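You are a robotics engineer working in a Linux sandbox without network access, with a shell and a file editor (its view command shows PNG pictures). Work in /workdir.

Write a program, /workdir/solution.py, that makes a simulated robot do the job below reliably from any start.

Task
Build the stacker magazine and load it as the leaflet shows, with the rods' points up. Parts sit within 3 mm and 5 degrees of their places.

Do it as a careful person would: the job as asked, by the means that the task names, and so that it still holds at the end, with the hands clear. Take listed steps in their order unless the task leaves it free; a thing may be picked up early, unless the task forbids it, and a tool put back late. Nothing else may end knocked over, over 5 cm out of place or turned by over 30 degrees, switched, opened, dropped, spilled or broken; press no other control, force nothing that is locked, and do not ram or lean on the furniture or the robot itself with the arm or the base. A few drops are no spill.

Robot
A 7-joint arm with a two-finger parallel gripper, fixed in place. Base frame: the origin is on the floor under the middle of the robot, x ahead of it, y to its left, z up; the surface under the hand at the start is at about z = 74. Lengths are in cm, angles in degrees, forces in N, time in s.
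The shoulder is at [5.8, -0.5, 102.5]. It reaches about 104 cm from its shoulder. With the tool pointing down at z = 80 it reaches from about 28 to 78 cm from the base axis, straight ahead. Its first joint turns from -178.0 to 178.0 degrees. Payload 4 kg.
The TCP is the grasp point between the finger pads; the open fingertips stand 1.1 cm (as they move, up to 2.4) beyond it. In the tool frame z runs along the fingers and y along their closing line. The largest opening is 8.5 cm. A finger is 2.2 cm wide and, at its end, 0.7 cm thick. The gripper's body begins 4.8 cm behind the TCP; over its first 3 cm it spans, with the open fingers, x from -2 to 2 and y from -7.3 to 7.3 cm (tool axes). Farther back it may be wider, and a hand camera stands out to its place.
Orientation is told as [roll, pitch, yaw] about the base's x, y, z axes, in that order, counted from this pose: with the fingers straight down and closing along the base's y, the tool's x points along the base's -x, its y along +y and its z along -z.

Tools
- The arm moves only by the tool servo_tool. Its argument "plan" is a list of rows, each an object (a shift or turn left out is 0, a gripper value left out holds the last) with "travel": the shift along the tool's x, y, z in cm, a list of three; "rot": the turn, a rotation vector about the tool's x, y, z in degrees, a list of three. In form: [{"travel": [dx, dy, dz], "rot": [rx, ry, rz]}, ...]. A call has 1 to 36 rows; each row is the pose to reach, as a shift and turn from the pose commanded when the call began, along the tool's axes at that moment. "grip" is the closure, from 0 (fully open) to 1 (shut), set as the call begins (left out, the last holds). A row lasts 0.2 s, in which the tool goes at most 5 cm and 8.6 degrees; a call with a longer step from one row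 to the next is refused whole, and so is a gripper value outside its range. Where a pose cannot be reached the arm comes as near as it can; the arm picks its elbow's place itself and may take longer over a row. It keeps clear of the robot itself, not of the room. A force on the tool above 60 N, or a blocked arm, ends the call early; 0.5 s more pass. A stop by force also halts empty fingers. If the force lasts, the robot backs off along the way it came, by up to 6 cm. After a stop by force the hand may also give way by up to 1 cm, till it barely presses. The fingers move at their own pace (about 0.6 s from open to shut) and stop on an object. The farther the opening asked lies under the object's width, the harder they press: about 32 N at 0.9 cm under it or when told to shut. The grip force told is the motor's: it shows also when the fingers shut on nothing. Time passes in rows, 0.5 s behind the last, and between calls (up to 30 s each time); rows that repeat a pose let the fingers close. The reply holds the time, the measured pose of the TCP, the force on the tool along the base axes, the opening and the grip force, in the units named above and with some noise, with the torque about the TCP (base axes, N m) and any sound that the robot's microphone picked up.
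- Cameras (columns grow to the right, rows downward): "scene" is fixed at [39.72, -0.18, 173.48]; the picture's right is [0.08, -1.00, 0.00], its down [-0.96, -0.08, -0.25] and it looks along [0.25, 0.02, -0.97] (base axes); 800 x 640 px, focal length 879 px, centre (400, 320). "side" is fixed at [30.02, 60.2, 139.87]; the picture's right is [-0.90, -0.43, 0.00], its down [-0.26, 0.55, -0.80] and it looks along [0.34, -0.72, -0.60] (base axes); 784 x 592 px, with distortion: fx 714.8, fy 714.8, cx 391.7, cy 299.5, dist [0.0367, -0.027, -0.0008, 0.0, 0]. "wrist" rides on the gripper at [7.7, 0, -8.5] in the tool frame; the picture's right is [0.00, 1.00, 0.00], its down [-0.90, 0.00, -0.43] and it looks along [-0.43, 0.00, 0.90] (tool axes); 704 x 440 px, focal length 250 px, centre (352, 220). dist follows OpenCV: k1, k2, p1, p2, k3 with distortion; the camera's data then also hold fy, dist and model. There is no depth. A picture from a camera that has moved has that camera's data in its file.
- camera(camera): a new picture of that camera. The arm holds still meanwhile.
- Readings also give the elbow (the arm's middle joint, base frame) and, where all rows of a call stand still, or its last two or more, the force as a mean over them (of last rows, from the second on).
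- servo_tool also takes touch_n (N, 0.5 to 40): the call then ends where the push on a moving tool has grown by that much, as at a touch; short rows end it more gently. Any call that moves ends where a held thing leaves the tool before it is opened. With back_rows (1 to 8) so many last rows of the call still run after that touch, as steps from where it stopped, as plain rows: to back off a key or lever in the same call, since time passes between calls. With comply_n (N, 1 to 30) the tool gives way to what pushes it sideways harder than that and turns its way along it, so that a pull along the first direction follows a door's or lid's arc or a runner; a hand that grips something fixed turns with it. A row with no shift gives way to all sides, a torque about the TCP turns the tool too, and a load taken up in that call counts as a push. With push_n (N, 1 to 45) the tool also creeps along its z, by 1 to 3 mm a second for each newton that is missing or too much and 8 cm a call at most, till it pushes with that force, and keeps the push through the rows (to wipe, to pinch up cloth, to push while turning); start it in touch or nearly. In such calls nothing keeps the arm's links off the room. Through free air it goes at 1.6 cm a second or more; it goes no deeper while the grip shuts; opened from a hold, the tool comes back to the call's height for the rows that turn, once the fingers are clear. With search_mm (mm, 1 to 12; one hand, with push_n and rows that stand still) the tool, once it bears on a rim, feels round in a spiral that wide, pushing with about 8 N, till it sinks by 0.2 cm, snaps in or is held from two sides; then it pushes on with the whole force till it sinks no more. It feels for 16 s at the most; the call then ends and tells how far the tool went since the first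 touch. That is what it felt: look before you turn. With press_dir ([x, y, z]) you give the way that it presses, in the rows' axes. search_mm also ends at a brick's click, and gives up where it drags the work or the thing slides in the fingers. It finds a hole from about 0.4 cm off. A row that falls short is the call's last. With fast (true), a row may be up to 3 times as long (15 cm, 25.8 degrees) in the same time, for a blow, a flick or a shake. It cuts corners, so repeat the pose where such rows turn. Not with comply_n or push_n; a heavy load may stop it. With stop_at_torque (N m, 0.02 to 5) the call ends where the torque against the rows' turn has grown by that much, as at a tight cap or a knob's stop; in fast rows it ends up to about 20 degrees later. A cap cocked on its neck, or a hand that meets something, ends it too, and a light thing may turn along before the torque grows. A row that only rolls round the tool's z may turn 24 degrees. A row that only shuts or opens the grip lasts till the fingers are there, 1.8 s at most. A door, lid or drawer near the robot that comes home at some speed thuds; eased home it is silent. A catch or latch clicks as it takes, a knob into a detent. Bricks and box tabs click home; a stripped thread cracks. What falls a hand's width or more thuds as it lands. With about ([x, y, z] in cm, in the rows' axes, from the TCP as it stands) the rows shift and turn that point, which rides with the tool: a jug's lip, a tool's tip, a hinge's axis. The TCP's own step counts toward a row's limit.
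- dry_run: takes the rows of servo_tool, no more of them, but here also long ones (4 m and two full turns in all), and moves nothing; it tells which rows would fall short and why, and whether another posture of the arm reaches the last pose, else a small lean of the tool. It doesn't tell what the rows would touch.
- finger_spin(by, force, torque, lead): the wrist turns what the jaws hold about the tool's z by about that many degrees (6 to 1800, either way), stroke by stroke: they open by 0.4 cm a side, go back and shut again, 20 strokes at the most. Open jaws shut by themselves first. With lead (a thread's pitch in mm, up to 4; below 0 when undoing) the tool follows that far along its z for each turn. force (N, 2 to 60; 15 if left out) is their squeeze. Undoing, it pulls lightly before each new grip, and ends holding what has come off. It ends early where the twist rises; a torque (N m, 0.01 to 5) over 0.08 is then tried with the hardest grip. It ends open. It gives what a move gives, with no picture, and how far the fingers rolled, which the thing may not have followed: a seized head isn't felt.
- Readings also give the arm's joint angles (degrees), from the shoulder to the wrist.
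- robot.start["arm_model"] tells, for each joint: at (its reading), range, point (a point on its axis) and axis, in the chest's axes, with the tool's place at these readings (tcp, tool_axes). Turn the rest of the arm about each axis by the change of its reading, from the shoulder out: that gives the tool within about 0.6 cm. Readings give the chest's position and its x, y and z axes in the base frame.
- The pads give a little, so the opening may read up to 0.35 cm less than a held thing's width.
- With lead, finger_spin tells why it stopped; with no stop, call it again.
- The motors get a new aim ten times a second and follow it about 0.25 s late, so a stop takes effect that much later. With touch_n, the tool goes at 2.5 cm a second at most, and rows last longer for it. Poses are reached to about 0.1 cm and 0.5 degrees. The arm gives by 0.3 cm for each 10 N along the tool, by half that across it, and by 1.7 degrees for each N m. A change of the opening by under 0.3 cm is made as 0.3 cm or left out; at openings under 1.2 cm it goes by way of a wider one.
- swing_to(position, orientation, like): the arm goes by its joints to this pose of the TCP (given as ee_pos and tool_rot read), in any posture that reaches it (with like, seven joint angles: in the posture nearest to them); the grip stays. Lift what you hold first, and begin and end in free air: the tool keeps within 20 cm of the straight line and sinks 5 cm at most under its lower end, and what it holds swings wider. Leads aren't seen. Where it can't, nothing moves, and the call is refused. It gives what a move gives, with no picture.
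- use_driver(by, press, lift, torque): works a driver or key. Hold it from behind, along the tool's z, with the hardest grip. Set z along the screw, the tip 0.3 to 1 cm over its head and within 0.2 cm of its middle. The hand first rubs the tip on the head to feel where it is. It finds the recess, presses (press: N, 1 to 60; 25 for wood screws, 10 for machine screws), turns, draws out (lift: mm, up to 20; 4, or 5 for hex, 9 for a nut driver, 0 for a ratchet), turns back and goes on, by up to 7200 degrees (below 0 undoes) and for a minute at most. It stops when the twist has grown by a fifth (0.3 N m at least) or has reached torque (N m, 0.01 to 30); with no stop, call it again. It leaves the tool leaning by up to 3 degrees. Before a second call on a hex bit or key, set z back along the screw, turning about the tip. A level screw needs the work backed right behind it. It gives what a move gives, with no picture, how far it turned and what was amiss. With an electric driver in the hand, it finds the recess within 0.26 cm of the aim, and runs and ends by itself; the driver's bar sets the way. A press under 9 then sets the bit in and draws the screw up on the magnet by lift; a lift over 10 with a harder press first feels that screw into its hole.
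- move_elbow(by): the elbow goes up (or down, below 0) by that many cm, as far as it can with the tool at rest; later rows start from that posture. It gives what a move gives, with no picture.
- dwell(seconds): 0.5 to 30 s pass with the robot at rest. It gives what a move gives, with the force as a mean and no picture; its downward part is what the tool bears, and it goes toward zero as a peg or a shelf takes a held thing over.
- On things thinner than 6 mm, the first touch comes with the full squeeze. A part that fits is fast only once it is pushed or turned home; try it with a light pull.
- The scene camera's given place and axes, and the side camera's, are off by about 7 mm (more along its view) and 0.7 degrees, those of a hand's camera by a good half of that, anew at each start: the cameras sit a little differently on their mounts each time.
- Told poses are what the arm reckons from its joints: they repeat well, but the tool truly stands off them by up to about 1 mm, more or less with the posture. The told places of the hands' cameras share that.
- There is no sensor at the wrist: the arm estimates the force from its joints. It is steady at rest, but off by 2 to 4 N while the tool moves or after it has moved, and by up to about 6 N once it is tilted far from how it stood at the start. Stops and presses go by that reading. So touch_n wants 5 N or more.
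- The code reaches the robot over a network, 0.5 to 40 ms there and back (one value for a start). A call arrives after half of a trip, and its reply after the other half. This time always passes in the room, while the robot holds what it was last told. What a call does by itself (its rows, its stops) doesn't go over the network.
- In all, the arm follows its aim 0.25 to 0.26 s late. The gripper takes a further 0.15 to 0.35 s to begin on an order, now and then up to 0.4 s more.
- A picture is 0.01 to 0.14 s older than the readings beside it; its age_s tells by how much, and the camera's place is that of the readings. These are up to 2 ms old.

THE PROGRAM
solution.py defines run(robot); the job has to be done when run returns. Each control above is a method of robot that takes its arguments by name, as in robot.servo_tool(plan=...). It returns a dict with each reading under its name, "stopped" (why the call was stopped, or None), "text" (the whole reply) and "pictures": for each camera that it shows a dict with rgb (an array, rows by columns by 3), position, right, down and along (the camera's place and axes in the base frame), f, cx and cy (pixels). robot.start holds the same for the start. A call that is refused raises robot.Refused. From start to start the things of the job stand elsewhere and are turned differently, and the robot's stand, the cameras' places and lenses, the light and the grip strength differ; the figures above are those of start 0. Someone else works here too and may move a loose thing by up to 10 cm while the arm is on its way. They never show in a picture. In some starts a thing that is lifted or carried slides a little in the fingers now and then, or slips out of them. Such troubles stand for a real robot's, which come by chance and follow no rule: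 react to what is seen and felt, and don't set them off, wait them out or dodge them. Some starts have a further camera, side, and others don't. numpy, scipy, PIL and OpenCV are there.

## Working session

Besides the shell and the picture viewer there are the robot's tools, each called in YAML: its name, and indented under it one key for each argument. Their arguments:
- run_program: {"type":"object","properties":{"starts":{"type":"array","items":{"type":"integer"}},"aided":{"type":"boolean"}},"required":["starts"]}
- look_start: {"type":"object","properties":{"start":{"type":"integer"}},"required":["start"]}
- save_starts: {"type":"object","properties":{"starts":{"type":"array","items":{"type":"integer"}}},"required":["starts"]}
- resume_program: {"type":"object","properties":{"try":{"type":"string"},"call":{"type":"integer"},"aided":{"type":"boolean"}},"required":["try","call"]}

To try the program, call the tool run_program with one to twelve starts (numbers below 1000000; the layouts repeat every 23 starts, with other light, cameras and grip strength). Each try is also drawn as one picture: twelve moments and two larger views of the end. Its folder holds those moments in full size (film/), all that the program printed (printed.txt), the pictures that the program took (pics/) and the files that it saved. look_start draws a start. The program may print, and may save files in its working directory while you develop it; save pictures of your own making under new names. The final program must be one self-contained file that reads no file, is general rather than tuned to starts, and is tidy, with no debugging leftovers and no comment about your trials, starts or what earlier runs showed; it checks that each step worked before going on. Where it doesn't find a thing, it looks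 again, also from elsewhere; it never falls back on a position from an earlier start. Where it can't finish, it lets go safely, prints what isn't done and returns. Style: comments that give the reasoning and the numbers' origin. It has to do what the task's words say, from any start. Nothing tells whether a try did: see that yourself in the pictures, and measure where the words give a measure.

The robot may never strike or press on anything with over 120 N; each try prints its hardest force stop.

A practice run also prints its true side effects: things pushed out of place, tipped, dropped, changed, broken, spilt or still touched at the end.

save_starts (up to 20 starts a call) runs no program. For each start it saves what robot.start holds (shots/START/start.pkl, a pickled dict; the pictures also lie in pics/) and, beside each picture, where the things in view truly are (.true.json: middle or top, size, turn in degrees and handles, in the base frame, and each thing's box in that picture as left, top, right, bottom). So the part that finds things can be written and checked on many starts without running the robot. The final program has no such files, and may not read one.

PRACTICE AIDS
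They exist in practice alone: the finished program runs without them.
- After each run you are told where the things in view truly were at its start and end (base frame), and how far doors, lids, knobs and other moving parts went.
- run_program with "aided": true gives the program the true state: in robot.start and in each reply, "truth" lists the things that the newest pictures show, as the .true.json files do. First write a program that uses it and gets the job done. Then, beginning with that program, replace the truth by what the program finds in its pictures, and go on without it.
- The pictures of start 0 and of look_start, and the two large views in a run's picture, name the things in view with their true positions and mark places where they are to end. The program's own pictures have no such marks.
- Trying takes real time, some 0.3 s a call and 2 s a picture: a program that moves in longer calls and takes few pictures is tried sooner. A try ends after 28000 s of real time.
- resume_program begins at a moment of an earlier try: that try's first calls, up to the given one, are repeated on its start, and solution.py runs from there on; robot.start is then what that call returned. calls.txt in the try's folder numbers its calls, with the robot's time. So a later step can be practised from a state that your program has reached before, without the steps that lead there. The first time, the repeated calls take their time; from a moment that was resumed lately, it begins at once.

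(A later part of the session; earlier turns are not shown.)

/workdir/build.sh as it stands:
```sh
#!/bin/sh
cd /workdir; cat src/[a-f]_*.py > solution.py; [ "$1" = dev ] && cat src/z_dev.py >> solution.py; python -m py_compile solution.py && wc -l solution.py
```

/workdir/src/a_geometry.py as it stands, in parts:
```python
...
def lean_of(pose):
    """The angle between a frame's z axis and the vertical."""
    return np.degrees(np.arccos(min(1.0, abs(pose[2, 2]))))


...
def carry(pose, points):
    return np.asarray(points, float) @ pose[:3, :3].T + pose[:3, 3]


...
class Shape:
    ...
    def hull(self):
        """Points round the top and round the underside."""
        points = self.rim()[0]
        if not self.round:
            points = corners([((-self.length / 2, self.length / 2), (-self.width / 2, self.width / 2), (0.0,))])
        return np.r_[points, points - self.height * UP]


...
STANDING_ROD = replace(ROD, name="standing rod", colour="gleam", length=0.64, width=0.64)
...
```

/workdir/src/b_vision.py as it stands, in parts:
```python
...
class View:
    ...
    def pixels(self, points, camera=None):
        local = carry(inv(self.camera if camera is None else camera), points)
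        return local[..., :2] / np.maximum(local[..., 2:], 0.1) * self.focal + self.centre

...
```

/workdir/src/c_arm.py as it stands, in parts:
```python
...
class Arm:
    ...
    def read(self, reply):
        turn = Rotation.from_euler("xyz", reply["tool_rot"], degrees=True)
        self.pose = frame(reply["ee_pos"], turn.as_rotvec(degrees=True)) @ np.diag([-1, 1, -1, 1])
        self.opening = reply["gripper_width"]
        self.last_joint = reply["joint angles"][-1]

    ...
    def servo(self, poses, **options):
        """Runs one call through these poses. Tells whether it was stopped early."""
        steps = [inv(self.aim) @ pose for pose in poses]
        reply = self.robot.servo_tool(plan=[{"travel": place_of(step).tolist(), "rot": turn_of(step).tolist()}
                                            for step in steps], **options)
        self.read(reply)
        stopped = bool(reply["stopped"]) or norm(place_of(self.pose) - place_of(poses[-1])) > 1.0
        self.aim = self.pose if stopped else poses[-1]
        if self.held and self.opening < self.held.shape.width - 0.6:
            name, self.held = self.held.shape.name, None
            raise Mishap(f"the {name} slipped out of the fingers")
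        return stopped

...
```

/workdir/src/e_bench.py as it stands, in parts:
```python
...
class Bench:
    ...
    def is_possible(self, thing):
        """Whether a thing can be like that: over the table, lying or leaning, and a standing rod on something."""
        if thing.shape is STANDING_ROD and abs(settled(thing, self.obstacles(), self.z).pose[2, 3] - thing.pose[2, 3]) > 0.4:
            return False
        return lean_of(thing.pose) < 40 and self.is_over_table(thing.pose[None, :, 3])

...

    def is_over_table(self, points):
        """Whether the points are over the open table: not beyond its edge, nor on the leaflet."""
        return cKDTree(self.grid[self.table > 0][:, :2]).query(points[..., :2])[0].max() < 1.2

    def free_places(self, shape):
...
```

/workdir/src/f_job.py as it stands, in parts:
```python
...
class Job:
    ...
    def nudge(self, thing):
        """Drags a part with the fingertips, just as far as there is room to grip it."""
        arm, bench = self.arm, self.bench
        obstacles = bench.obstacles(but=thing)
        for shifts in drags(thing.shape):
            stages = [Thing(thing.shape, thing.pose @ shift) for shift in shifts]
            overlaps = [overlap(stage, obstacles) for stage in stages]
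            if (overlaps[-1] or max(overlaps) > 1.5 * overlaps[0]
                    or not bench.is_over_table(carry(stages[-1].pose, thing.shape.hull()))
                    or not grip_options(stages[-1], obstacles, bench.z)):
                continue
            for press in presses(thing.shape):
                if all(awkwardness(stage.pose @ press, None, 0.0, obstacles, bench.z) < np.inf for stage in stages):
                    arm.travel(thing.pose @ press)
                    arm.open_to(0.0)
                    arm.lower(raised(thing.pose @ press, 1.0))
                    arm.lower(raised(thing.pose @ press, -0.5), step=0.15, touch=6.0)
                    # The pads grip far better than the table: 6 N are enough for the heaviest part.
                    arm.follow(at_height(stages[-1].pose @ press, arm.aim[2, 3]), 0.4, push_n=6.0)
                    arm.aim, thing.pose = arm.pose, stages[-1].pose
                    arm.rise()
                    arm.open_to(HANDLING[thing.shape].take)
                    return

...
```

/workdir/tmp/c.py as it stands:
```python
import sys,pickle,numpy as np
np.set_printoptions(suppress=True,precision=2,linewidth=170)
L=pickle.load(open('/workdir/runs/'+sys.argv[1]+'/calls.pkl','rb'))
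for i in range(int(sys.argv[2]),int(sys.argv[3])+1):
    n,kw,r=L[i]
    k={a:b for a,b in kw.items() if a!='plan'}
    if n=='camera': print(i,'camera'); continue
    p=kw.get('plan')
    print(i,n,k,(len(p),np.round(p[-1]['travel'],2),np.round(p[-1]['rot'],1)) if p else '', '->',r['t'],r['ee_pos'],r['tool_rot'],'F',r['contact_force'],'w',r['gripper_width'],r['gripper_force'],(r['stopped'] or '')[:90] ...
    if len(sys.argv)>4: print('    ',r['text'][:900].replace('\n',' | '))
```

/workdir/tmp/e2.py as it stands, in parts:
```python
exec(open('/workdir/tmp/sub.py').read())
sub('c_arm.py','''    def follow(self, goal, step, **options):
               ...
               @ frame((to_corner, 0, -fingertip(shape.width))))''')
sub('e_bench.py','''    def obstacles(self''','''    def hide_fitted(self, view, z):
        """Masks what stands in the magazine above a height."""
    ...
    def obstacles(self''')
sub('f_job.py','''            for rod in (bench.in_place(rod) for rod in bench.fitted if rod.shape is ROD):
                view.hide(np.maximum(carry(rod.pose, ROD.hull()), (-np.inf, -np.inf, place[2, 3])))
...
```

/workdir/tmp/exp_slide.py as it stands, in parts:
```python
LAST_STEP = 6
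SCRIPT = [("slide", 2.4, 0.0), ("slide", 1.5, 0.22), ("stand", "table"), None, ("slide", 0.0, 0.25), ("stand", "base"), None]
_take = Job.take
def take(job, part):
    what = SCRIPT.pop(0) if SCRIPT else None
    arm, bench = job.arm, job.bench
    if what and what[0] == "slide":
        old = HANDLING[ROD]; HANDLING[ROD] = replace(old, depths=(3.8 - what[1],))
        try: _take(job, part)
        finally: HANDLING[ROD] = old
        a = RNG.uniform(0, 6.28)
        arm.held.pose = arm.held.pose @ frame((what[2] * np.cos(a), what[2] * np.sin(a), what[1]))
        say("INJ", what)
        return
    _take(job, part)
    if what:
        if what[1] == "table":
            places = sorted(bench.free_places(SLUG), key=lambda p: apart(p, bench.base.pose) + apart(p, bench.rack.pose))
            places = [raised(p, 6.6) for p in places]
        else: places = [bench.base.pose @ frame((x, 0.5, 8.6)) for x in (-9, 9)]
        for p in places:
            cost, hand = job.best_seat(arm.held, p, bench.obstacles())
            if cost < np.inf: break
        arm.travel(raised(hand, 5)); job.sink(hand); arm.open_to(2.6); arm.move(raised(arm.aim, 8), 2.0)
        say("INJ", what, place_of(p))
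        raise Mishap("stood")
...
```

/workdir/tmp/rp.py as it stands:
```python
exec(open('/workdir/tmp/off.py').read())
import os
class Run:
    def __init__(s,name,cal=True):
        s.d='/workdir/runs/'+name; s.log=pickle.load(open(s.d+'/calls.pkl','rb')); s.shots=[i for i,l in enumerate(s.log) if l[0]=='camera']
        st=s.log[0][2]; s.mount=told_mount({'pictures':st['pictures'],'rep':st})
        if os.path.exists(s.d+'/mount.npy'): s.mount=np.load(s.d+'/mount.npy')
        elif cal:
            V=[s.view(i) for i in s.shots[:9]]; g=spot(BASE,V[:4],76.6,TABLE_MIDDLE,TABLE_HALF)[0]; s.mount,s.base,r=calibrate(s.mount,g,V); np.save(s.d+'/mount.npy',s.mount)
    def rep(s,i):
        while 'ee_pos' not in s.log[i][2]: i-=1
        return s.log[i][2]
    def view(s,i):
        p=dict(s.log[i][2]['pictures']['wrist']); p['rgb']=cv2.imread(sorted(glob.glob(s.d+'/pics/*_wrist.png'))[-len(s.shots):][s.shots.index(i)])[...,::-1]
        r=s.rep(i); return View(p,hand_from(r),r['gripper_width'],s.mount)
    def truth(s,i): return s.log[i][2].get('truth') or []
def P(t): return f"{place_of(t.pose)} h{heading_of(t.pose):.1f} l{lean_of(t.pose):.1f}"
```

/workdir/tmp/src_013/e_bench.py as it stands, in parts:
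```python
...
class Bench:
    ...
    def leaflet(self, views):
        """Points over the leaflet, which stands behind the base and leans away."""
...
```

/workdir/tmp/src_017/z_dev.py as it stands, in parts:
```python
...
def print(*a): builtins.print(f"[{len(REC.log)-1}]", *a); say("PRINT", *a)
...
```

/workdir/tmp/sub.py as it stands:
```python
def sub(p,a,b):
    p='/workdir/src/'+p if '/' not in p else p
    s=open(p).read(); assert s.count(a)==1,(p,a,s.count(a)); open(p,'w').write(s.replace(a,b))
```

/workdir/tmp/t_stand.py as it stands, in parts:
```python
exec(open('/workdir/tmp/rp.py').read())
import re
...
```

```bash
cd /workdir && python - <<'E'
exec(open('/workdir/tmp/sub.py').read())
sub('e_bench.py','''        return lean_of(thing.pose) < 40 and self.is_over_table(thing.pose[None, :, 3])''',
'''        return lean_of(thing.pose) < 40 and self.over_table(thing).any()''')
sub('e_bench.py','''    def is_over_table(self, points):
        """Whether the points are over the open table: not beyond its edge, nor on the leaflet."""
        return cKDTree(self.grid[self.table > 0][:, :2]).query(points[..., :2])[0].max() < 1.2
''','''    def over_table(self, thing):
        """Which points of a thing's hull are over the open table: not beyond its edge, nor on the leaflet."""
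        return cKDTree(self.grid[self.table > 0][:, :2]).query(carry(thing.pose, thing.shape.hull())[:, :2])[0] < 1.2
''')
sub('f_job.py','''not bench.is_over_table(carry(stages[-1].pose, thing.shape.hull()))''','''not bench.over_table(stages[-1]).all()''')
sub('/workdir/tmp/exp_slide.py','''[("slide", 2.4, 0.0), ("slide", 1.5, 0.22), ("stand", "table"), None, ("slide", 0.0, 0.25), ("stand", "base"), None]''','''[("slide", 2.4, 0.0), ("slide", 1.7, 0.0), ("stand", "base"), None, ("slide", 0.0, 0.25), ("stand", "table"), None]''')
sub('/workdir/tmp/exp_slide.py','''    what = SCRIPT.pop(0) if SCRIPT else None
''','''    what = SCRIPT.pop(0) if SCRIPT and not [t for t in job.bench.loose if "rod" in t.shape.name] else None
''')
sub('/workdir/tmp/exp_slide.py','''("stand", "base"), None, ("slide", 0.0, 0.25), ("stand", "table"), None]''','''("stand", "base"), ("slide", 0.0, 0.25), ("stand", "table")]''')
E
sh tmp/mkexp.sh tmp/exp_slide.py
```

```text
1554 solution.py
```

run_program:
  starts: [3,18]
  aided: true

```text
start 3: the program ran to its end; ended at 480 s after 243 calls; force stops 0; side effects: none; picture: runs/019_start3/film.png
truly, at the start (base frame, cm): guide rod middle [56.9, 29.2, 78.9], turned -77.0 degrees; guide rod middle [57.9, 24.7, 78.9], turned -77.0 degrees; guide rod middle [59.0, 20.2, 78.9], turned -77.0 degrees; guide rod middle [61.6, 30.3, 78.9], turned -77.0 degrees; guide rod middle [62.6, 25.8, 78.9], turned -77.0 degrees; guide rod middle [63.7, 21.3, 78.9], turned -77.0 degrees; lift plate middle [63.9, 4.5, 75.6], turned -96.0 degrees; sawn slug middle [53.2, 10.5, 75.0], turned -81.0 degrees; sawn slug middle [65.5, -12.8, 75.0], turned -8.0 degrees; spacer disc middle [77.5, -12.9, 75.6], turned -110.0 degrees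; sawn slug middle [87.1, -20.6, 75.0], turned 134.0 degrees; sawn slug middle [65.2, -25.5, 75.0], turned 105.0 degrees; spacer disc middle [74.7, -20.7, 75.6], turned -110.0 degrees; plate rest middle [63.9, 4.5, 74.6], turned -96.0 degrees; pad rest middle [76.1, -16.8, 74.6], turned -110.0 degrees; magazine base middle [74.5, 5.0, 75.3], turned -90.0 degrees
truly, at the end (base frame, cm): guide rod middle [76.3, -0.2, 79.1], turned -44.0 degrees; guide rod middle [76.3, 5.0, 79.1], turned -88.0 degrees; guide rod middle [76.3, 10.2, 79.1], turned -89.0 degrees; guide rod middle [72.7, -0.2, 79.1], turned -105.0 degrees; guide rod middle [72.7, 5.0, 79.1], turned -150.0 degrees; guide rod middle [72.7, 10.2, 79.1], turned -149.0 degrees; lift plate middle [63.9, 4.5, 75.6], turned -96.0 degrees; sawn slug middle [53.2, 10.5, 75.0], turned -81.0 degrees; sawn slug middle [65.5, -12.8, 75.0], turned -8.0 degrees; spacer disc middle [77.5, -12.9, 75.6], turned -110.0 degrees; sawn slug middle [87.1, -20.6, 75.0], turned 134.0 degrees; sawn slug middle [65.2, -25.5, 75.0], turned 105.0 degrees; spacer disc middle [74.7, -20.7, 75.6], turned -110.0 degrees; magazine base middle [74.5, 5.0, 75.3], turned -90.0 degrees; plate rest middle [63.9, 4.5, 74.6], turned -96.0 degrees; pad rest middle [76.1, -16.8, 74.6], turned -110.0 degrees
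[87] stood; looking again
[183] stood; looking again
[241] The magazine is built and loaded.

start 18: the program ran to its end; ended at 791 s after 347 calls; force stops 0; side effects: none; picture: runs/019_start18/film.png
truly, at the start (base frame, cm): guide rod middle [61.2, 44.2, 78.9], turned -73.0 degrees; guide rod middle [62.5, 39.8, 78.9], turned -73.0 degrees; guide rod middle [63.9, 35.4, 78.9], turned -73.0 degrees; guide rod middle [65.8, 45.6, 78.9], turned -73.0 degrees; guide rod middle [67.1, 41.2, 78.9], turned -73.0 degrees; guide rod middle [68.5, 36.8, 78.9], turned -73.0 degrees; lift plate middle [41.1, 20.2, 74.4], turned 87.0 degrees; sawn slug middle [45.0, 0.5, 75.0], turned -178.0 degrees; sawn slug middle [77.5, -11.0, 75.0], turned 119.0 degrees; spacer disc middle [66.8, -5.7, 75.6], turned -73.0 degrees; sawn slug middle [54.4, -16.3, 75.0], turned 169.0 degrees; sawn slug middle [72.2, 16.2, 75.0], turned -27.0 degrees; spacer disc middle [69.3, -13.7, 75.6], turned -73.0 degrees; plate rest middle [47.5, 15.0, 74.6], turned -90.0 degrees; magazine base middle [59.5, 15.0, 75.3], turned -90.0 degrees; rod block middle [64.8, 40.5, 75.5], turned -73.0 degrees
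truly, at the end (base frame, cm): guide rod middle [61.3, 9.8, 79.1], turned -60.0 degrees; guide rod middle [61.3, 15.0, 79.1], turned 34.0 degrees; guide rod middle [61.3, 20.2, 79.1], turned -90.0 degrees; guide rod middle [57.7, 9.8, 79.1], turned -90.0 degrees; guide rod middle [57.7, 15.0, 79.1], turned -120.0 degrees; guide rod middle [57.7, 20.2, 79.1], turned -120.0 degrees; lift plate middle [41.1, 20.2, 74.4], turned 87.0 degrees; sawn slug middle [45.0, 0.5, 75.0], turned -178.0 degrees; sawn slug middle [77.5, -11.0, 75.0], turned 119.0 degrees; spacer disc middle [66.8, -5.7, 75.6], turned -73.0 degrees; sawn slug middle [54.4, -16.3, 75.0], turned 169.0 degrees; sawn slug middle [72.2, 16.2, 75.0], turned -27.0 degrees; spacer disc middle [69.3, -13.7, 75.6], turned -73.0 degrees; magazine base middle [59.5, 15.0, 75.3], turned -90.0 degrees; plate rest middle [47.5, 15.0, 74.6], turned -90.0 degrees; pad rest middle [68.0, -9.7, 74.6], turned -73.0 degrees
[96] the rod is not found in its place; looking again
[168] stood; looking again
[189] the dropped rod is not seen well; looking again
[287] stood; looking again
[345] The magazine is built and loaded.
```

```bash
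cd /workdir && grep -v "refresh\|choose\|take  " runs/019_start18/log.txt | cut -c1-170 | sed -n 5,45p;  python tmp/c.py 019_start18 56 80 | cut -c1-200 | sed 's/servo_tool//; s/array//g'
```

```text
[ 24   42] get_bearings  -> None None
[ 32   59] INJ ('slide', 2.4, 0.0)
[ 35   62] check_hold  -> None held [-0.05  0.   -1.31]h105l0.2 mid [61.29 20.24 91.51] TRUE [61.3, 20.2, 89.2] y-90.0 t0
[ 39   75] insert [61.38 20.23 82.05]h15l0.2 -> True [61.46 20.23 84.43]h15l0.1
[ 46   85] feel_height [61.34 20.22 83.36] -> 83.35 
[ 46   85] is_seated rod@[-5.2  1.8  6.8]h0l0.0 -> True 
[ 53   94] INJ ('slide', 1.7, 0.0)
[ 56   98] check_hold  -> None held [ 0.44 -0.   -1.11]h105l10.1 mid [61.25 15.   91.37] TRUE [61.2, 15.0, 89.7] y-75.0 t0
[ 89  155] insert [61.11 14.89 82.19]h30l10.1 -> True [60.99 14.74 82.08]h30l9.8
[ 96  166] feel_height [61.32 15.01 83.36] -> 82.61 
[ 96  166] is_seated rod@[0.  1.8 6.8]h0l0.0 -> False 
[ 96  166] PRINT the rod is not found in its place; looking again
[105  176] take_stock  -> None 4 slots [0, 0, 0, 0](fallen rod@[59.07 13.55 77.16]h-151l0.0)
[110  216] feel_height [61.31 15.07 83.36] -> 82.59 
[110  216] is_seated rod@[0.  1.8 6.8]h0l0.0 -> False 
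[117  221] bluntness  -> 0.12 
[117  221] examine fallen rod@[59.22 13.71 77.76]h-150l0.0 -> None TRUE [59.4, 13.8, 77.2] y-60.0 t90
[129  254] set_aside  -> None 
[136  261] bluntness  -> -0.18 
[136  261] examine laid-out rod@[60.03 -4.25 75.16]h90l0.0 -> None TRUE [60.0, -4.2, 74.6] y180.0 t90
[145  290] check_hold  -> None held [-2.28  0.    0.32]h-0l40.0 mid [61.32 15.08 89.89] TRUE [61.4, 15.0, 89.9] y34.0 t0
[148  301] insert [62.69 13.64 82.14]h-45l40.0 -> True [62.71 13.67 82.21]h-45l40.1
[155  314] feel_height [61.31 15.01 83.36] -> 83.35 
[155  314] is_seated rod@[0.  1.8 6.8]h0l0.0 -> True 
[168  342] INJ ('stand', 'base') [60.   24.01 85.16]
[168  342] PRINT stood; looking again
[177  353] take_stock  -> None 3 slots [0, 0, 0, 0](standing rod@[ 38.38 -26.82  82.56]h0l0.0)
[182  393] feel_height [61.31  9.8  83.36] -> 82.60 
[182  393] is_seated rod@[5.2 1.8 6.8]h0l0.0 -> False 
[189  401] PRINT the dropped rod is not seen well; looking again
[197  409] take_stock  -> None 3 slots [1, 0, 0, 0]()
[202  450] feel_height [61.28  9.82 83.36] -> 82.60 
[202  450] is_seated rod@[5.2 1.8 6.8]h0l0.0 -> False 
[210  459] take_stock  -> None 3 slots [1, 0, 0, 0]()
[219  501] take_stock  -> None 3 slots [0, 0, 0, 0](standing rod@[60.08 23.98 85.16]h0l0.0)
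[226  539] examine rod@[60.04 24.04 85.22]h0l0.0 -> None TRUE [60.0, 24.0, 80.9] y-45.0 t0
[234  551] check_hold  -> None held [ 0.05  0.   -1.29]h60l0.2 mid [61.36  9.75 91.51] TRUE [61.2, 9.7, 91.5] y-60.0 t0
[237  564] insert [61.27  9.78 82.07]h45l0.2 -> True [61.29  9.82 82.11]h45l0.2
[244  575] feel_height [61.31  9.81 83.36] -> 83.34 
[244  575] is_seated rod@[5.2 1.8 6.8]h0l0.0 -> True 
[251  586] INJ ('slide', 0.0, 0.25)
56 camera
57  {} (3, ([-0.  ,  0.  ,  0.01]), ([-0. ,  0. , -0.1])) -> 99.2 [61.06, 14.92, 94.48] [-0.1, 10.0, -150.1] F [-1.6, 0.0, -0.8] w 1.2 33.5 
58  {'touch_n': 8.0} (36, ([-1.56,  0.01,  8.84]), ([-0.,  0., -0.])) -> 107.0 [61.08, 14.88, 85.49] [-0.1, 10.0, -150.1] F [-0.3, 0.4, -0.1] w 1.2 33.8 
59  {'touch_n': 8.0} (14, ([-0.61,  0.  ,  3.44]), ([-0.,  0., -0.])) -> 109.5 [61.22, 14.94, 83.87] [-0.1, 10.1, -150.1] F [-1.5, -0.2, 0.0] w 1.2 33.5 stopped in row 10: the forc
60  {'touch_n': 8.0} (10, ([-0.33,  0.  ,  1.85]), ([-0.,  0., -0.])) -> 111.0 [61.18, 14.91, 83.87] [-0.1, 10.0, -150.1] F [-2.0, -1.0, 1.0] w 1.2 32.9 stopped in row 5: the force
61  {} (3, ([ 0.39,  0.  , -2.17]), ([-0.,  0.,  0.])) -> 112.2 [61.16, 14.93, 86.12] [-0.1, 10.0, -150.1] F [-1.4, -0.7, -0.6] w 1.2 34.0 
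62  {} (3, ([0.58, 0.35, 0.12]), ([-0.,  0., -0.])) -> 113.3 [61.81, 14.92, 86.09] [-0.1, 10.0, -150.1] F [-1.4, -0.2, -0.6] w 1.2 34.1 
63  {'touch_n': 8.0} (17, ([-0.72,  0.01,  4.02]), ([-0.,  0., -0.])) -> 115.0 [61.85, 14.93, 85.69] [-0.2, 10.0, -150.1] F [-1.1, -0.6, -0.7] w 1.2 33.2 stopped in row 5: the forc
64  {'touch_n': 8.0} (19, ([-0.65,  0.  ,  3.64]), ([-0.,  0.,  0.])) -> 116.4 [61.81, 14.89, 85.69] [-0.2, 9.9, -150.1] F [-0.9, -0.1, 0.5] w 1.2 33.5 stopped in row 5: the force 
65  {} (3, ([ 0.07,  0.  , -0.39]), ([-0.,  0.,  0.])) -> 117.6 [61.83, 14.9, 86.07] [-0.1, 10.0, -150.1] F [-1.5, -0.2, 0.4] w 1.2 33.8 
66  {} (3, ([-0.6 , -0.35, -0.11]), ([-0.,  0., -0.])) -> 118.7 [61.08, 14.86, 86.04] [0.2, 10.0, -149.8] F [-1.7, -1.1, -0.2] w 1.2 33.6 
67  {'touch_n': 8.0} (17, ([-0.7 , -0.01,  4.03]), ([0., 0., 0.])) -> 120.5 [61.15, 14.94, 85.63] [0.2, 10.4, -149.7] F [-0.6, -0.3, 0.5] w 1.16 34.2 stopped in row 6: the force on
68  {'touch_n': 8.0} (19, ([-0.64,  0.  ,  3.58]), ([-0.,  0.,  0.])) -> 122.0 [61.1, 14.86, 85.64] [0.1, 10.5, -149.8] F [-0.7, 0.0, 1.5] w 1.16 33.6 stopped in row 5: the force o
69  {} (3, ([ 0.08,  0.  , -0.44]), ([-0.,  0.,  0.])) -> 123.1 [61.11, 14.89, 86.02] [0.2, 10.0, -149.8] F [-0.4, -1.0, -0.4] w 1.16 34.2 
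70  {} (3, ([0.12, 0.07, 0.  ]), ([0., 0., 0.])) -> 124.2 [61.21, 14.94, 86.11] [0.2, 10.0, -149.8] F [-0.5, -0.5, -0.3] w 1.16 34.1 
71  {'touch_n': 8.0} (17, ([-0.71,  0.01,  4.04]), ([0., 0., 0.])) -> 126.0 [61.26, 14.97, 85.59] [0.2, 10.2, -149.8] F [-1.5, 0.5, 1.2] w 1.16 34.2 stopped in row 6: the force on 
72  {'touch_n': 8.0} (19, ([-0.63,  0.  ,  3.54]), ([-0.,  0.,  0.])) -> 127.5 [61.24, 14.98, 85.59] [0.1, 10.1, -149.8] F [-1.3, 0.6, 1.4] w 1.16 33.6 stopped in row 5: the force 
73  {} (3, ([ 0.09,  0.  , -0.49]), ([-0.,  0.,  0.])) -> 128.7 [61.24, 14.93, 86.08] [0.1, 10.2, -149.8] F [-0.8, -0.8, -1.1] w 1.16 34.1 
74  {} (3, ([-0.  , -0.13, -0.  ]), ([ 0., -0.,  0.])) -> 129.8 [61.19, 15.03, 86.09] [0.1, 10.2, -149.8] F [-0.5, -0.8, -0.6] w 1.16 33.3 
75  {'touch_n': 8.0} (17, ([-0.72,  0.  ,  4.04]), ([ 0., -0.,  0.])) -> 131.5 [61.24, 15.03, 85.59] [0.1, 10.1, -149.8] F [-0.4, -0.6, 1.5] w 1.16 34.1 stopped in row 6: the force
76  {'touch_n': 8.0} (19, ([-0.63,  0.  ,  3.54]), ([-0.,  0.,  0.])) -> 133.2 [61.37, 15.12, 85.51] [0.1, 10.3, -149.8] F [-0.2, -0.4, 0.5] w 1.16 33.3 stopped in row 6: the force
77  {} (3, ([ 0.1 ,  0.  , -0.57]), ([-0.,  0.,  0.])) -> 134.3 [61.22, 15.04, 86.07] [0.1, 10.3, -149.7] F [-1.5, -0.2, -1.1] w 1.16 33.6 
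78  {} (3, ([-0.13, -0.07, -0.03]), ([ 0. , -0.1,  0.1])) -> 135.5 [61.02, 15.05, 86.13] [0.1, 10.4, -149.7] F [-1.5, 0.3, -0.4] w 1.16 33.6 
79  {'touch_n': 8.0} (17, ([-0.73,  0.01,  4.05]), ([ 0. , -0.1,  0.1])) -> 137.4 [61.13, 15.13, 85.42] [0.2, 10.0, -149.7] F [-1.2, -0.5, 1.1] w 1.16 34.1 stopped in row 7: the fo
80  {'touch_n': 8.0} (18, ([-0.6 ,  0.  ,  3.38]), ([-0.,  0., -0.])) -> 139.0 [61.09, 15.1, 85.35] [0.2, 10.0, -149.7] F [-0.3, -0.2, 0.3] w 1.16 33.8 stopped in row 5: the force 
```

```bash
cd /workdir
./build.sh dev
```

```text
1554 solution.py
```

run_program:
  starts: [15,18,14,8]
  aided: true

```text
start 15: the program ran to its end; ended at 656 s after 359 calls; force stops 0; side effects: none; picture: runs/020_start15/film.png
truly, at the start (base frame, cm): guide rod middle [52.4, 29.3, 78.9], turned -63.0 degrees; guide rod middle [54.5, 25.2, 78.9], turned -63.0 degrees; guide rod middle [56.6, 21.1, 78.9], turned -63.0 degrees; guide rod middle [56.7, 31.5, 78.9], turned -63.0 degrees; guide rod middle [58.8, 27.4, 78.9], turned -63.0 degrees; guide rod middle [60.9, 23.3, 78.9], turned -63.0 degrees; lift plate middle [80.8, 10.3, 74.4], turned -99.0 degrees; sawn slug middle [60.5, -12.4, 75.0], turned 47.0 degrees; sawn slug middle [58.4, -31.8, 75.0], turned -68.0 degrees; spacer disc middle [73.6, -11.7, 75.6], turned -66.0 degrees; sawn slug middle [50.4, -20.1, 75.0], turned 81.0 degrees; sawn slug middle [60.9, -22.1, 75.0], turned -174.0 degrees; spacer disc middle [77.0, -19.4, 75.6], turned -66.0 degrees; rod block middle [56.7, 26.3, 75.5], turned -63.0 degrees; plate rest middle [57.5, 5.0, 74.6], turned -90.0 degrees
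truly, at the end (base frame, cm): guide rod middle [71.3, -0.2, 79.1], turned -135.0 degrees; guide rod middle [71.3, 10.2, 79.1], turned -120.0 degrees; guide rod middle [71.3, 5.0, 79.1], turned -44.0 degrees; guide rod middle [67.7, -0.2, 79.1], turned -90.0 degrees; guide rod middle [67.7, 10.2, 79.1], turned -135.0 degrees; guide rod middle [67.7, 5.0, 79.1], turned -90.0 degrees; lift plate middle [69.5, 5.1, 77.0], turned -90.0 degrees; sawn slug middle [69.5, 2.4, 78.4], turned 155.0 degrees; sawn slug middle [69.5, 2.4, 81.2], turned 52.0 degrees; spacer disc middle [69.6, 7.6, 79.8], turned -113.0 degrees; sawn slug middle [69.5, 7.7, 78.4], turned -158.0 degrees; sawn slug middle [69.5, 7.6, 81.2], turned -68.0 degrees; spacer disc middle [69.6, 2.4, 79.8], turned 39.0 degrees; magazine base middle [69.5, 5.0, 75.3], turned -90.0 degrees; plate rest middle [57.5, 5.0, 74.6], turned -90.0 degrees; pad rest middle [75.3, -15.6, 74.6], turned -66.0 degrees
[225] the spacer disc slipped out of the fingers; looking again
[267] the spacer disc slipped out of the fingers; looking again
[358] The magazine is built and loaded.

start 18: the program ran to its end; ended at 502 s after 272 calls; force stops 0; side effects: none; picture: runs/020_start18/film.png
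truly, at the start (base frame, cm): guide rod middle [61.2, 44.2, 78.9], turned -73.0 degrees; guide rod middle [62.5, 39.8, 78.9], turned -73.0 degrees; guide rod middle [63.9, 35.4, 78.9], turned -73.0 degrees; guide rod middle [65.8, 45.6, 78.9], turned -73.0 degrees; guide rod middle [67.1, 41.2, 78.9], turned -73.0 degrees; guide rod middle [68.5, 36.8, 78.9], turned -73.0 degrees; lift plate middle [41.1, 20.2, 74.4], turned 87.0 degrees; sawn slug middle [45.0, 0.5, 75.0], turned -178.0 degrees; sawn slug middle [77.5, -11.0, 75.0], turned 119.0 degrees; spacer disc middle [66.8, -5.7, 75.6], turned -73.0 degrees; sawn slug middle [54.4, -16.3, 75.0], turned 169.0 degrees; sawn slug middle [72.2, 16.2, 75.0], turned -27.0 degrees; spacer disc middle [69.3, -13.7, 75.6], turned -73.0 degrees; plate rest middle [47.5, 15.0, 74.6], turned -90.0 degrees; magazine base middle [59.5, 15.0, 75.3], turned -90.0 degrees; rod block middle [64.8, 40.5, 75.5], turned -73.0 degrees
truly, at the end (base frame, cm): guide rod middle [61.3, 9.8, 79.1], turned -75.0 degrees; guide rod middle [61.3, 15.0, 79.1], turned -105.0 degrees; guide rod middle [61.3, 20.2, 79.1], turned -120.0 degrees; guide rod middle [57.7, 9.8, 79.1], turned -90.0 degrees; guide rod middle [57.7, 15.0, 79.1], turned -90.0 degrees; guide rod middle [57.7, 20.2, 79.1], turned -120.0 degrees; lift plate middle [59.5, 15.0, 77.0], turned 90.0 degrees; sawn slug middle [59.5, 17.6, 78.4], turned -87.0 degrees; sawn slug middle [59.5, 12.4, 81.2], turned -135.0 degrees; spacer disc middle [59.5, 17.6, 79.8], turned 47.0 degrees; sawn slug middle [59.6, 12.4, 78.4], turned -86.0 degrees; sawn slug middle [59.5, 17.6, 81.2], turned 48.0 degrees; spacer disc middle [59.6, 12.4, 79.8], turned 47.0 degrees; magazine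 base middle [59.5, 15.0, 75.3], turned -90.0 degrees; plate rest middle [47.5, 15.0, 74.6], turned -90.0 degrees; pad rest middle [68.0, -9.7, 74.6], turned -73.0 degrees
[271] The magazine is built and loaded.

start 14: the program ran to its end; ended at 562 s after 323 calls; force stops 0; side effects: none; picture: runs/020_start14/film.png
truly, at the start (base frame, cm): guide rod middle [46.7, 40.8, 78.9], turned -85.0 degrees; guide rod middle [47.1, 36.2, 78.9], turned -85.0 degrees; guide rod middle [47.6, 31.6, 78.9], turned -85.0 degrees; guide rod middle [51.5, 41.2, 78.9], turned -85.0 degrees; guide rod middle [51.9, 36.7, 78.9], turned -85.0 degrees; guide rod middle [52.3, 32.1, 78.9], turned -85.0 degrees; lift plate middle [43.8, 14.8, 75.6], turned -92.0 degrees; sawn slug middle [67.1, 9.1, 75.0], turned -75.0 degrees; sawn slug middle [35.1, 4.3, 75.0], turned 151.0 degrees; spacer disc middle [71.8, -1.7, 75.6], turned -95.0 degrees; sawn slug middle [43.1, -17.4, 75.0], turned -59.0 degrees; sawn slug middle [41.3, -6.7, 75.0], turned -100.0 degrees; spacer disc middle [71.0, -10.1, 75.6], turned -95.0 degrees; pad rest middle [71.4, -5.9, 74.6], turned -95.0 degrees; magazine base middle [54.5, 15.0, 75.3], turned -90.0 degrees; plate rest middle [43.8, 14.8, 74.6], turned -92.0 degrees
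truly, at the end (base frame, cm): guide rod middle [52.7, 20.2, 79.1], turned -107.0 degrees; guide rod middle [56.3, 15.0, 79.1], turned -90.0 degrees; guide rod middle [56.3, 20.2, 79.1], turned -120.0 degrees; guide rod middle [51.5, 41.2, 78.9], turned -85.0 degrees; guide rod middle [48.5, 35.3, 77.6], turned -69.0 degrees; guide rod middle [56.3, 9.8, 79.1], turned -104.0 degrees; lift plate middle [43.8, 14.8, 75.6], turned -92.0 degrees; sawn slug middle [67.1, 9.1, 75.0], turned -75.0 degrees; sawn slug middle [35.1, 4.3, 75.0], turned 151.0 degrees; spacer disc middle [71.8, -1.7, 75.6], turned -95.0 degrees; sawn slug middle [43.1, -17.4, 75.0], turned -59.0 degrees; sawn slug middle [41.3, -6.7, 75.0], turned -100.0 degrees; spacer disc middle [71.0, -10.1, 75.6], turned -95.0 degrees; magazine base middle [54.5, 15.0, 75.3], turned -90.0 degrees; plate rest middle [43.8, 14.8, 74.6], turned -92.0 degrees; rod block middle [49.5, 36.4, 75.5], turned -85.0 degrees
[112] the rod slipped out of the fingers; looking again
[132] the fingers did not shut on the rod; looking again
[154] the fingers did not shut on the rod; looking again
[176] the fingers did not shut on the rod; looking again
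[197] the fingers did not shut on the rod; looking again
[219] the fingers did not shut on the rod; looking again
[241] the fingers did not shut on the rod; looking again
[262] the fingers did not shut on the rod; looking again
[284] the fingers did not shut on the rod; looking again
[306] the fingers did not shut on the rod; looking again
[321] Stopped: a rod could not be fitted. Not fitted: rod, rod, lift plate, slug, slug, spacer disc, spacer disc, slug, slug.

start 8: the program ran to its end; ended at 576 s after 316 calls; force stops 0; side effects: none; picture: runs/020_start8/film.png
truly, at the start (base frame, cm): guide rod middle [46.1, 26.2, 78.9], turned -79.0 degrees; guide rod middle [47.0, 21.7, 78.9], turned -79.0 degrees; guide rod middle [47.9, 17.2, 78.9], turned -79.0 degrees; guide rod middle [50.9, 27.1, 78.9], turned -79.0 degrees; guide rod middle [51.7, 22.6, 78.9], turned -79.0 degrees; guide rod middle [52.6, 18.1, 78.9], turned -79.0 degrees; lift plate middle [44.2, -5.2, 74.4], turned 93.0 degrees; sawn slug middle [54.8, -32.8, 75.0], turned -20.0 degrees; sawn slug middle [79.4, 3.3, 75.0], turned -111.0 degrees; spacer disc middle [76.5, -15.5, 75.6], turned -85.0 degrees; sawn slug middle [85.0, -25.6, 75.0], turned 25.0 degrees; sawn slug middle [53.6, -15.6, 75.0], turned 139.0 degrees; spacer disc middle [77.2, -23.9, 75.6], turned -85.0 degrees; rod block middle [49.4, 22.2, 75.5], turned -79.0 degrees; plate rest middle [52.5, 0.0, 74.6], turned -90.0 degrees; magazine base middle [64.5, 0.0, 75.3], turned -90.0 degrees
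truly, at the end (base frame, cm): guide rod middle [66.3, -5.2, 79.1], turned -150.0 degrees; guide rod middle [66.3, 0.0, 79.1], turned -180.0 degrees; guide rod middle [66.3, 5.2, 79.1], turned -135.0 degrees; guide rod middle [62.7, -5.2, 79.1], turned -105.0 degrees; guide rod middle [62.7, 0.0, 79.1], turned -150.0 degrees; guide rod middle [62.7, 5.2, 79.1], turned -150.0 degrees; lift plate middle [64.5, 0.0, 77.0], turned -90.0 degrees; sawn slug middle [64.5, -2.6, 78.4], turned -80.0 degrees; sawn slug middle [64.5, 2.6, 81.2], turned -21.0 degrees; spacer disc middle [64.5, 2.6, 79.8], turned 65.0 degrees; sawn slug middle [64.6, -2.6, 81.2], turned -50.0 degrees; sawn slug middle [64.5, 2.6, 78.4], turned -117.0 degrees; spacer disc middle [64.5, -2.5, 79.8], turned -145.0 degrees; magazine base middle [64.5, 0.0, 75.3], turned -90.0 degrees; plate rest middle [52.5, 0.0, 74.6], turned -90.0 degrees; pad rest middle [76.9, -19.7, 74.6], turned -85.0 degrees
[172] the fingers did not shut on the slug; looking again
[315] The magazine is built and loaded.
```

```bash
cd /workdir && python tmp/sum.py 020; sed -n '/^\[10[0-9]/,/^\[17/p' runs/020_start14/log.txt | cut -c1-170; python tmp/c.py 020_start14 106 113 | cut -c1-220;  python tmp/c.py 020_start8 160 173 | cut -c1-220; sed -n '/^\[16[0-9]/,/^\[19/p' runs/020_start8/log.txt | cut -c1-170; python - <<'E'
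exec(open('/workdir/tmp/rp.py').read())
r=Run('020_start14')
ids=[i for i in r.shots if 112<i<=152][:9]; print(ids)
ims=[]
for i in ids:
    v=r.view(i); p=v.pixels(np.array([[49.5,36.4,77]]))[0]
    im=np.pad(v.rgb,((100,100),(100,100),(0,0)))
    x,y=int(p[0])+100,int(p[1])+100
    if 100<x<im.shape[1]-100 and 100<y<im.shape[0]-100:
        c=cv2.resize(im[y-100:y+100,x-100:x+100],None,fx=2,fy=2,interpolation=cv2.INTER_CUBIC); cv2.putText(c,str(i),(5,20),0,.7,(255,255,0),2); ims.append(c)
while len(ims)%4: ims.append(ims[0]*0)
im=np.vstack([np.hstack(ims[k:k+4]) for k in range(0,len(ims),4)]).clip(0,255).astype(np.uint8)
cv2.imwrite('/workdir/tmp/v.png',im[...,::-1])
E
```

```text
020_start14 maxF 8 [112] STOP stopped in row 4: the held thing left the tool; the commanded pose is now the measured one; [112] PRINT the rod slipped out of the fingers; looking again; [126] is_seated rod@[ 0.  -1.8  6.8]h0l0.0 -> False ; [132] PRINT the fingers did not shut on the rod; looking again; [148] is_seated rod@[ 0.  -1.8  6.8]h0l0.0 -> False ; [154] PRINT the fingers did not shut on the rod; looking again; [170] is_seated rod@[ 0.  -1.8  6.8]h0l0.0 -> False ; [176] PRINT the fingers did not shut on the rod; looking again; [191] is_seated rod@[ 0.  -1.8  6.8]h0l0.0 -> False ; [197] PRINT the fingers did not shut on the rod; looking again; [213] is_seated rod@[ 0.  -1.8  6.8]h0l0.0 -> False ; [219] PRINT the fingers did not shut on the rod; looking again; [235] is_seated rod@[ 0.  -1.8  6.8]h0l0.0 -> False ; [241] PRINT the fingers did not shut on the rod; looking again; [256] is_seated rod@[ 0.  -1.8  6.8]h0l0.0 -> False ; [262] PRINT the fingers did not shut on the rod; looking again; [278] is_seated rod@[ 0.  -1.8  6.8]h0l0.0 -> False ; [284] PRINT the fingers did not shut on the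 rod; looking again; [300] is_seated rod@[ 0.  -1.8  6.8]h0l0.0 -> False ; [306] PRINT the fingers did not shut on the rod; looking again; [321] is_seated rod@[ 0.  -1.8  6.8]h0l0.0 -> False ; [321] PRINT Stopped: a rod could not be fitted. Not fitted: rod, rod, lift plate, slug, slug, spacer disc, spacer disc, slug, slug.; cpu 64.1
020_start15 maxF 5 [160] set_aside  -> None ; [225] STOP stopped in row 4: the held thing left the tool; the commanded pose is now the measured one; [225] PRINT the spacer disc slipped out of the fingers; looking again; [242] is_seated spacer disc@[-2.6  0.   3.6]h0l0.0 -> False ; [257] set_aside  -> None ; [267] STOP stopped in row 5: the held thing left the tool; the commanded pose is now the measured one; [267] PRINT the spacer disc slipped out of the fingers; looking again; [283] is_seated spacer disc@[-2.6  0.   3.6]h0l0.0 -> False ; [358] PRINT The magazine is built and loaded.; cpu 35.9
020_start18 maxF 6 [271] PRINT The magazine is built and loaded.; cpu 19.4
020_start8 maxF 5 [172] PRINT the fingers did not shut on the slug; looking again; [190] is_seated slug@[-2.6  0.   2.8]h0l0.0 -> False ; [260] set_aside  -> None ; [315] PRINT The magazine is built and loaded.; cpu 26.2
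[104  195] feel_height [52.68 20.3  83.37] -> 83.37 
[104  195] is_seated rod@[-5.2 -1.8  6.8]h0l0.0 -> True 
[104  195] choose  -> rod@[51.91 36.69 83.17]h-85l0.0 
[107  199] refresh rod block@[49.52 36.47 76.97]h-85l0.0 -> True sup 0.94 TRUE [49.5, 36.4, 75.5] y-85.0 t0
[111  206] take  -> None w1.2
[112  207] STOP stopped in row 4: the held thing left the tool; the commanded pose is now the measured one
[112  207] PRINT the rod slipped out of the fingers; looking again
[121  216] take_stock  -> None 2 slots [0, 0, 0, 0]()
[126  230] feel_height [52.74 15.13 83.37] -> 82.59 
[126  230] is_seated rod@[ 0.  -1.8  6.8]h0l0.0 -> False 
[126  230] choose  -> rod@[51.89 36.75 83.17]h-85l0.0 
[129  235] refresh rod block@[49.51 36.49 76.97]h-84l0.0 -> True sup 0.96 TRUE [49.5, 36.4, 75.5] y-85.0 t0
[132  240] PRINT the fingers did not shut on the rod; looking again
[143  254] take_stock  -> None 2 slots [0, 0, 0, 0]()
[148  268] feel_height [52.65 15.09 83.37] -> 82.57 
[148  268] is_seated rod@[ 0.  -1.8  6.8]h0l0.0 -> False 
[148  268] choose  -> rod@[51.9  36.72 83.17]h-85l0.0 
[151  272] refresh rod block@[49.51 36.49 76.97]h-84l0.0 -> True sup 0.96 TRUE [49.5, 36.4, 75.5] y-85.0 t0
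[154  277] PRINT the fingers did not shut on the rod; looking again
[165  291] take_stock  -> None 2 slots [0, 0, 0, 0]()
[170  306] feel_height [52.7  15.07 83.37] -> 82.67 
106 servo_tool {} (8, array([  5.22, -15.35,   1.88]), array([  0.,  -0., -42.])) -> 199.0 [51.89, 36.72, 86.94] [-0.1, -0.1, -114.6] F [1.4, -0.3, 1.5] w 2.61 0.0 
107 camera
108 servo_tool {} (3, array([ 0.01,  0.01, -0.  ]), array([-0.,  0., -0.])) -> 200.2 [51.89, 36.71, 86.96] [-0.1, -0.1, -114.6] F [1.3, -0.3, 1.5] w 2.61 0.1 
109 servo_tool {'touch_n': 8.0} (11, array([0.  , 0.01, 5.09]), array([-0.,  0., -0.])) -> 202.9 [51.9, 36.69, 81.89] [-0.2, -0.1, -114.6] F [1.0, -0.5, 0.3] w 2.61 0.1 
110 servo_tool {'grip': 1.0} (1, array([0., 0., 0.]), array([-0.,  0., -0.])) -> 204.1 [51.89, 36.69, 81.88] [-0.1, -0.1, -114.6] F [0.5, -0.6, 0.6] w 1.2 40.6 
111 servo_tool {} (6, array([ 0.,  0., -3.]), array([-0.,  0., -0.])) -> 205.8 [51.92, 36.68, 84.91] [-0.2, -0.1, -114.6] F [0.8, -0.9, 0.4] w 1.2 40.9 
112 servo_tool {} (6, array([-0.  , -0.01, -9.62]), array([0., 0., 0.])) -> 207.2 [51.93, 36.65, 93.22] [0.0, 0.2, -114.6] F [0.7, 0.4, 0.2] w 0.0 32.9 stopped in row 4: the held thing left the tool; the commanded pose i
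113 servo_tool {'grip': 0.8235294117647058} (1, array([-0., -0.,  0.]), array([ 0., -0., -0.])) -> 208.5 [51.93, 36.65, 93.24] [0.0, 0.2, -114.6] F [0.7, 0.2, 0.2] w 1.47 0.1 
160 servo_tool {'touch_n': 8.0} (33, array([0.01, 0.43, 8.13]), array([0.1, 0. , 0. ])) -> 314.0 [64.54, -2.95, 78.93] [-2.9, -0.1, -90.1] F [-1.0, -0.5, 2.4] w 5.73 27.1 
161 servo_tool {'grip': 0.22352941176470598} (1, array([ 0., -0.,  0.]), array([-0.,  0.,  0.])) -> 315.1 [64.52, -2.94, 78.72] [-2.9, -0.1, -90.1] F [-0.8, -1.3, 0.2] w 6.69 0.1 
162 servo_tool {} (5, array([-0.01, -0.43, -8.24]), array([-0.,  0.,  0.])) -> 316.7 [64.48, -2.9, 87.02] [-2.9, -0.1, -90.0] F [-1.4, -1.7, -0.7] w 6.69 0.0 
163 servo_tool {} (3, array([0., 0., 0.]), array([0., 0., 0.])) -> 317.8 [64.48, -2.9, 86.99] [-2.9, -0.1, -90.1] F [-1.3, -1.8, -0.9] w 6.69 0.0 
164 camera
165 servo_tool {'grip': 0.20000000000000007} (1, array([-0.,  0.,  0.]), array([-0., -0.,  0.])) -> 318.8 [64.48, -2.9, 87.0] [-2.9, -0.1, -90.1] F [-1.3, -1.5, -0.7] w 6.69 0.0 
166 servo_tool {} (16, array([-12.7 , -10.85,   0.61]), array([ -2. ,   2.8, 104.9])) -> 322.8 [53.62, -15.56, 87.04] [0.1, 0.0, 165.3] F [0.1, 0.1, 0.0] w 6.69 0.1 
167 camera
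168 servo_tool {'touch_n': 8.0} (15, array([-0.01,  0.  ,  7.11]), array([ 0. , -0. ,  0.1])) -> 326.4 [53.59, -15.59, 79.95] [0.1, 0.0, 164.8] F [0.2, 0.1, -1.4] w 6.69 0.0 
169 camera
170 servo_tool {} (3, array([-0.  ,  0.01,  0.  ]), array([-0.,  0., -0.])) -> 327.6 [53.58, -15.6, 79.98] [0.1, 0.0, 164.8] F [0.2, 0.1, -1.3] w 6.69 0.1 
171 servo_tool {'touch_n': 8.0} (7, array([ 0.  , -0.  ,  3.12]), array([ 0.,  0., -0.])) -> 329.5 [53.58, -15.63, 76.74] [0.1, -0.1, 164.8] F [0.2, 0.2, -0.5] w 6.69 0.0 
172 servo_tool {'grip': 1.0} (1, array([0., 0., 0.]), array([ 0.,  0., -0.])) -> 330.9 [53.58, -15.63, 76.77] [0.1, 0.0, 164.8] F [0.0, 0.2, -0.5] w 0.0 21.4 
173 servo_tool {'grip': 0.8235294117647058} (1, array([0., 0., 0.]), array([ 0.,  0., -0.])) -> 332.0 [53.58, -15.63, 76.77] [0.1, 0.0, 164.8] F [0.0, 0.2, -0.7] w 1.47 0.1 
[160  314] insert [64.51 -2.94 78.97]h90l3.0 -> True [64.54 -2.95 78.93]h90l2.9
[164  318] is_seated lift plate@[0.  0.  0.8]h0l0.0 -> True 
[164  318] choose  -> slug@[ 53.61 -15.61  75.95]h0l0.0 
[167  323] refresh slug@[ 53.6  -15.6   75.95]h0l0.0 -> True sup 1.00 TRUE [53.6, -15.6, 75.0] y139.0 t0
[169  326] refresh slug@[ 53.59 -15.61  75.95]h0l0.0 -> True sup 0.90 TRUE [53.6, -15.6, 75.0] y139.0 t0
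[169  326] refresh slug@[ 53.59 -15.6   75.95]h0l0.0 -> True sup 0.92 TRUE [53.6, -15.6, 75.0] y139.0 t0
[172  331] PRINT the fingers did not shut on the slug; looking again
[182  343] take_stock  -> None 0 slots [0, 0, 0, 0]()
[190  362] is_seated slug@[-2.6  0.   2.8]h0l0.0 -> False 
[115, 117, 119, 121, 129, 137, 139, 141, 143]
```

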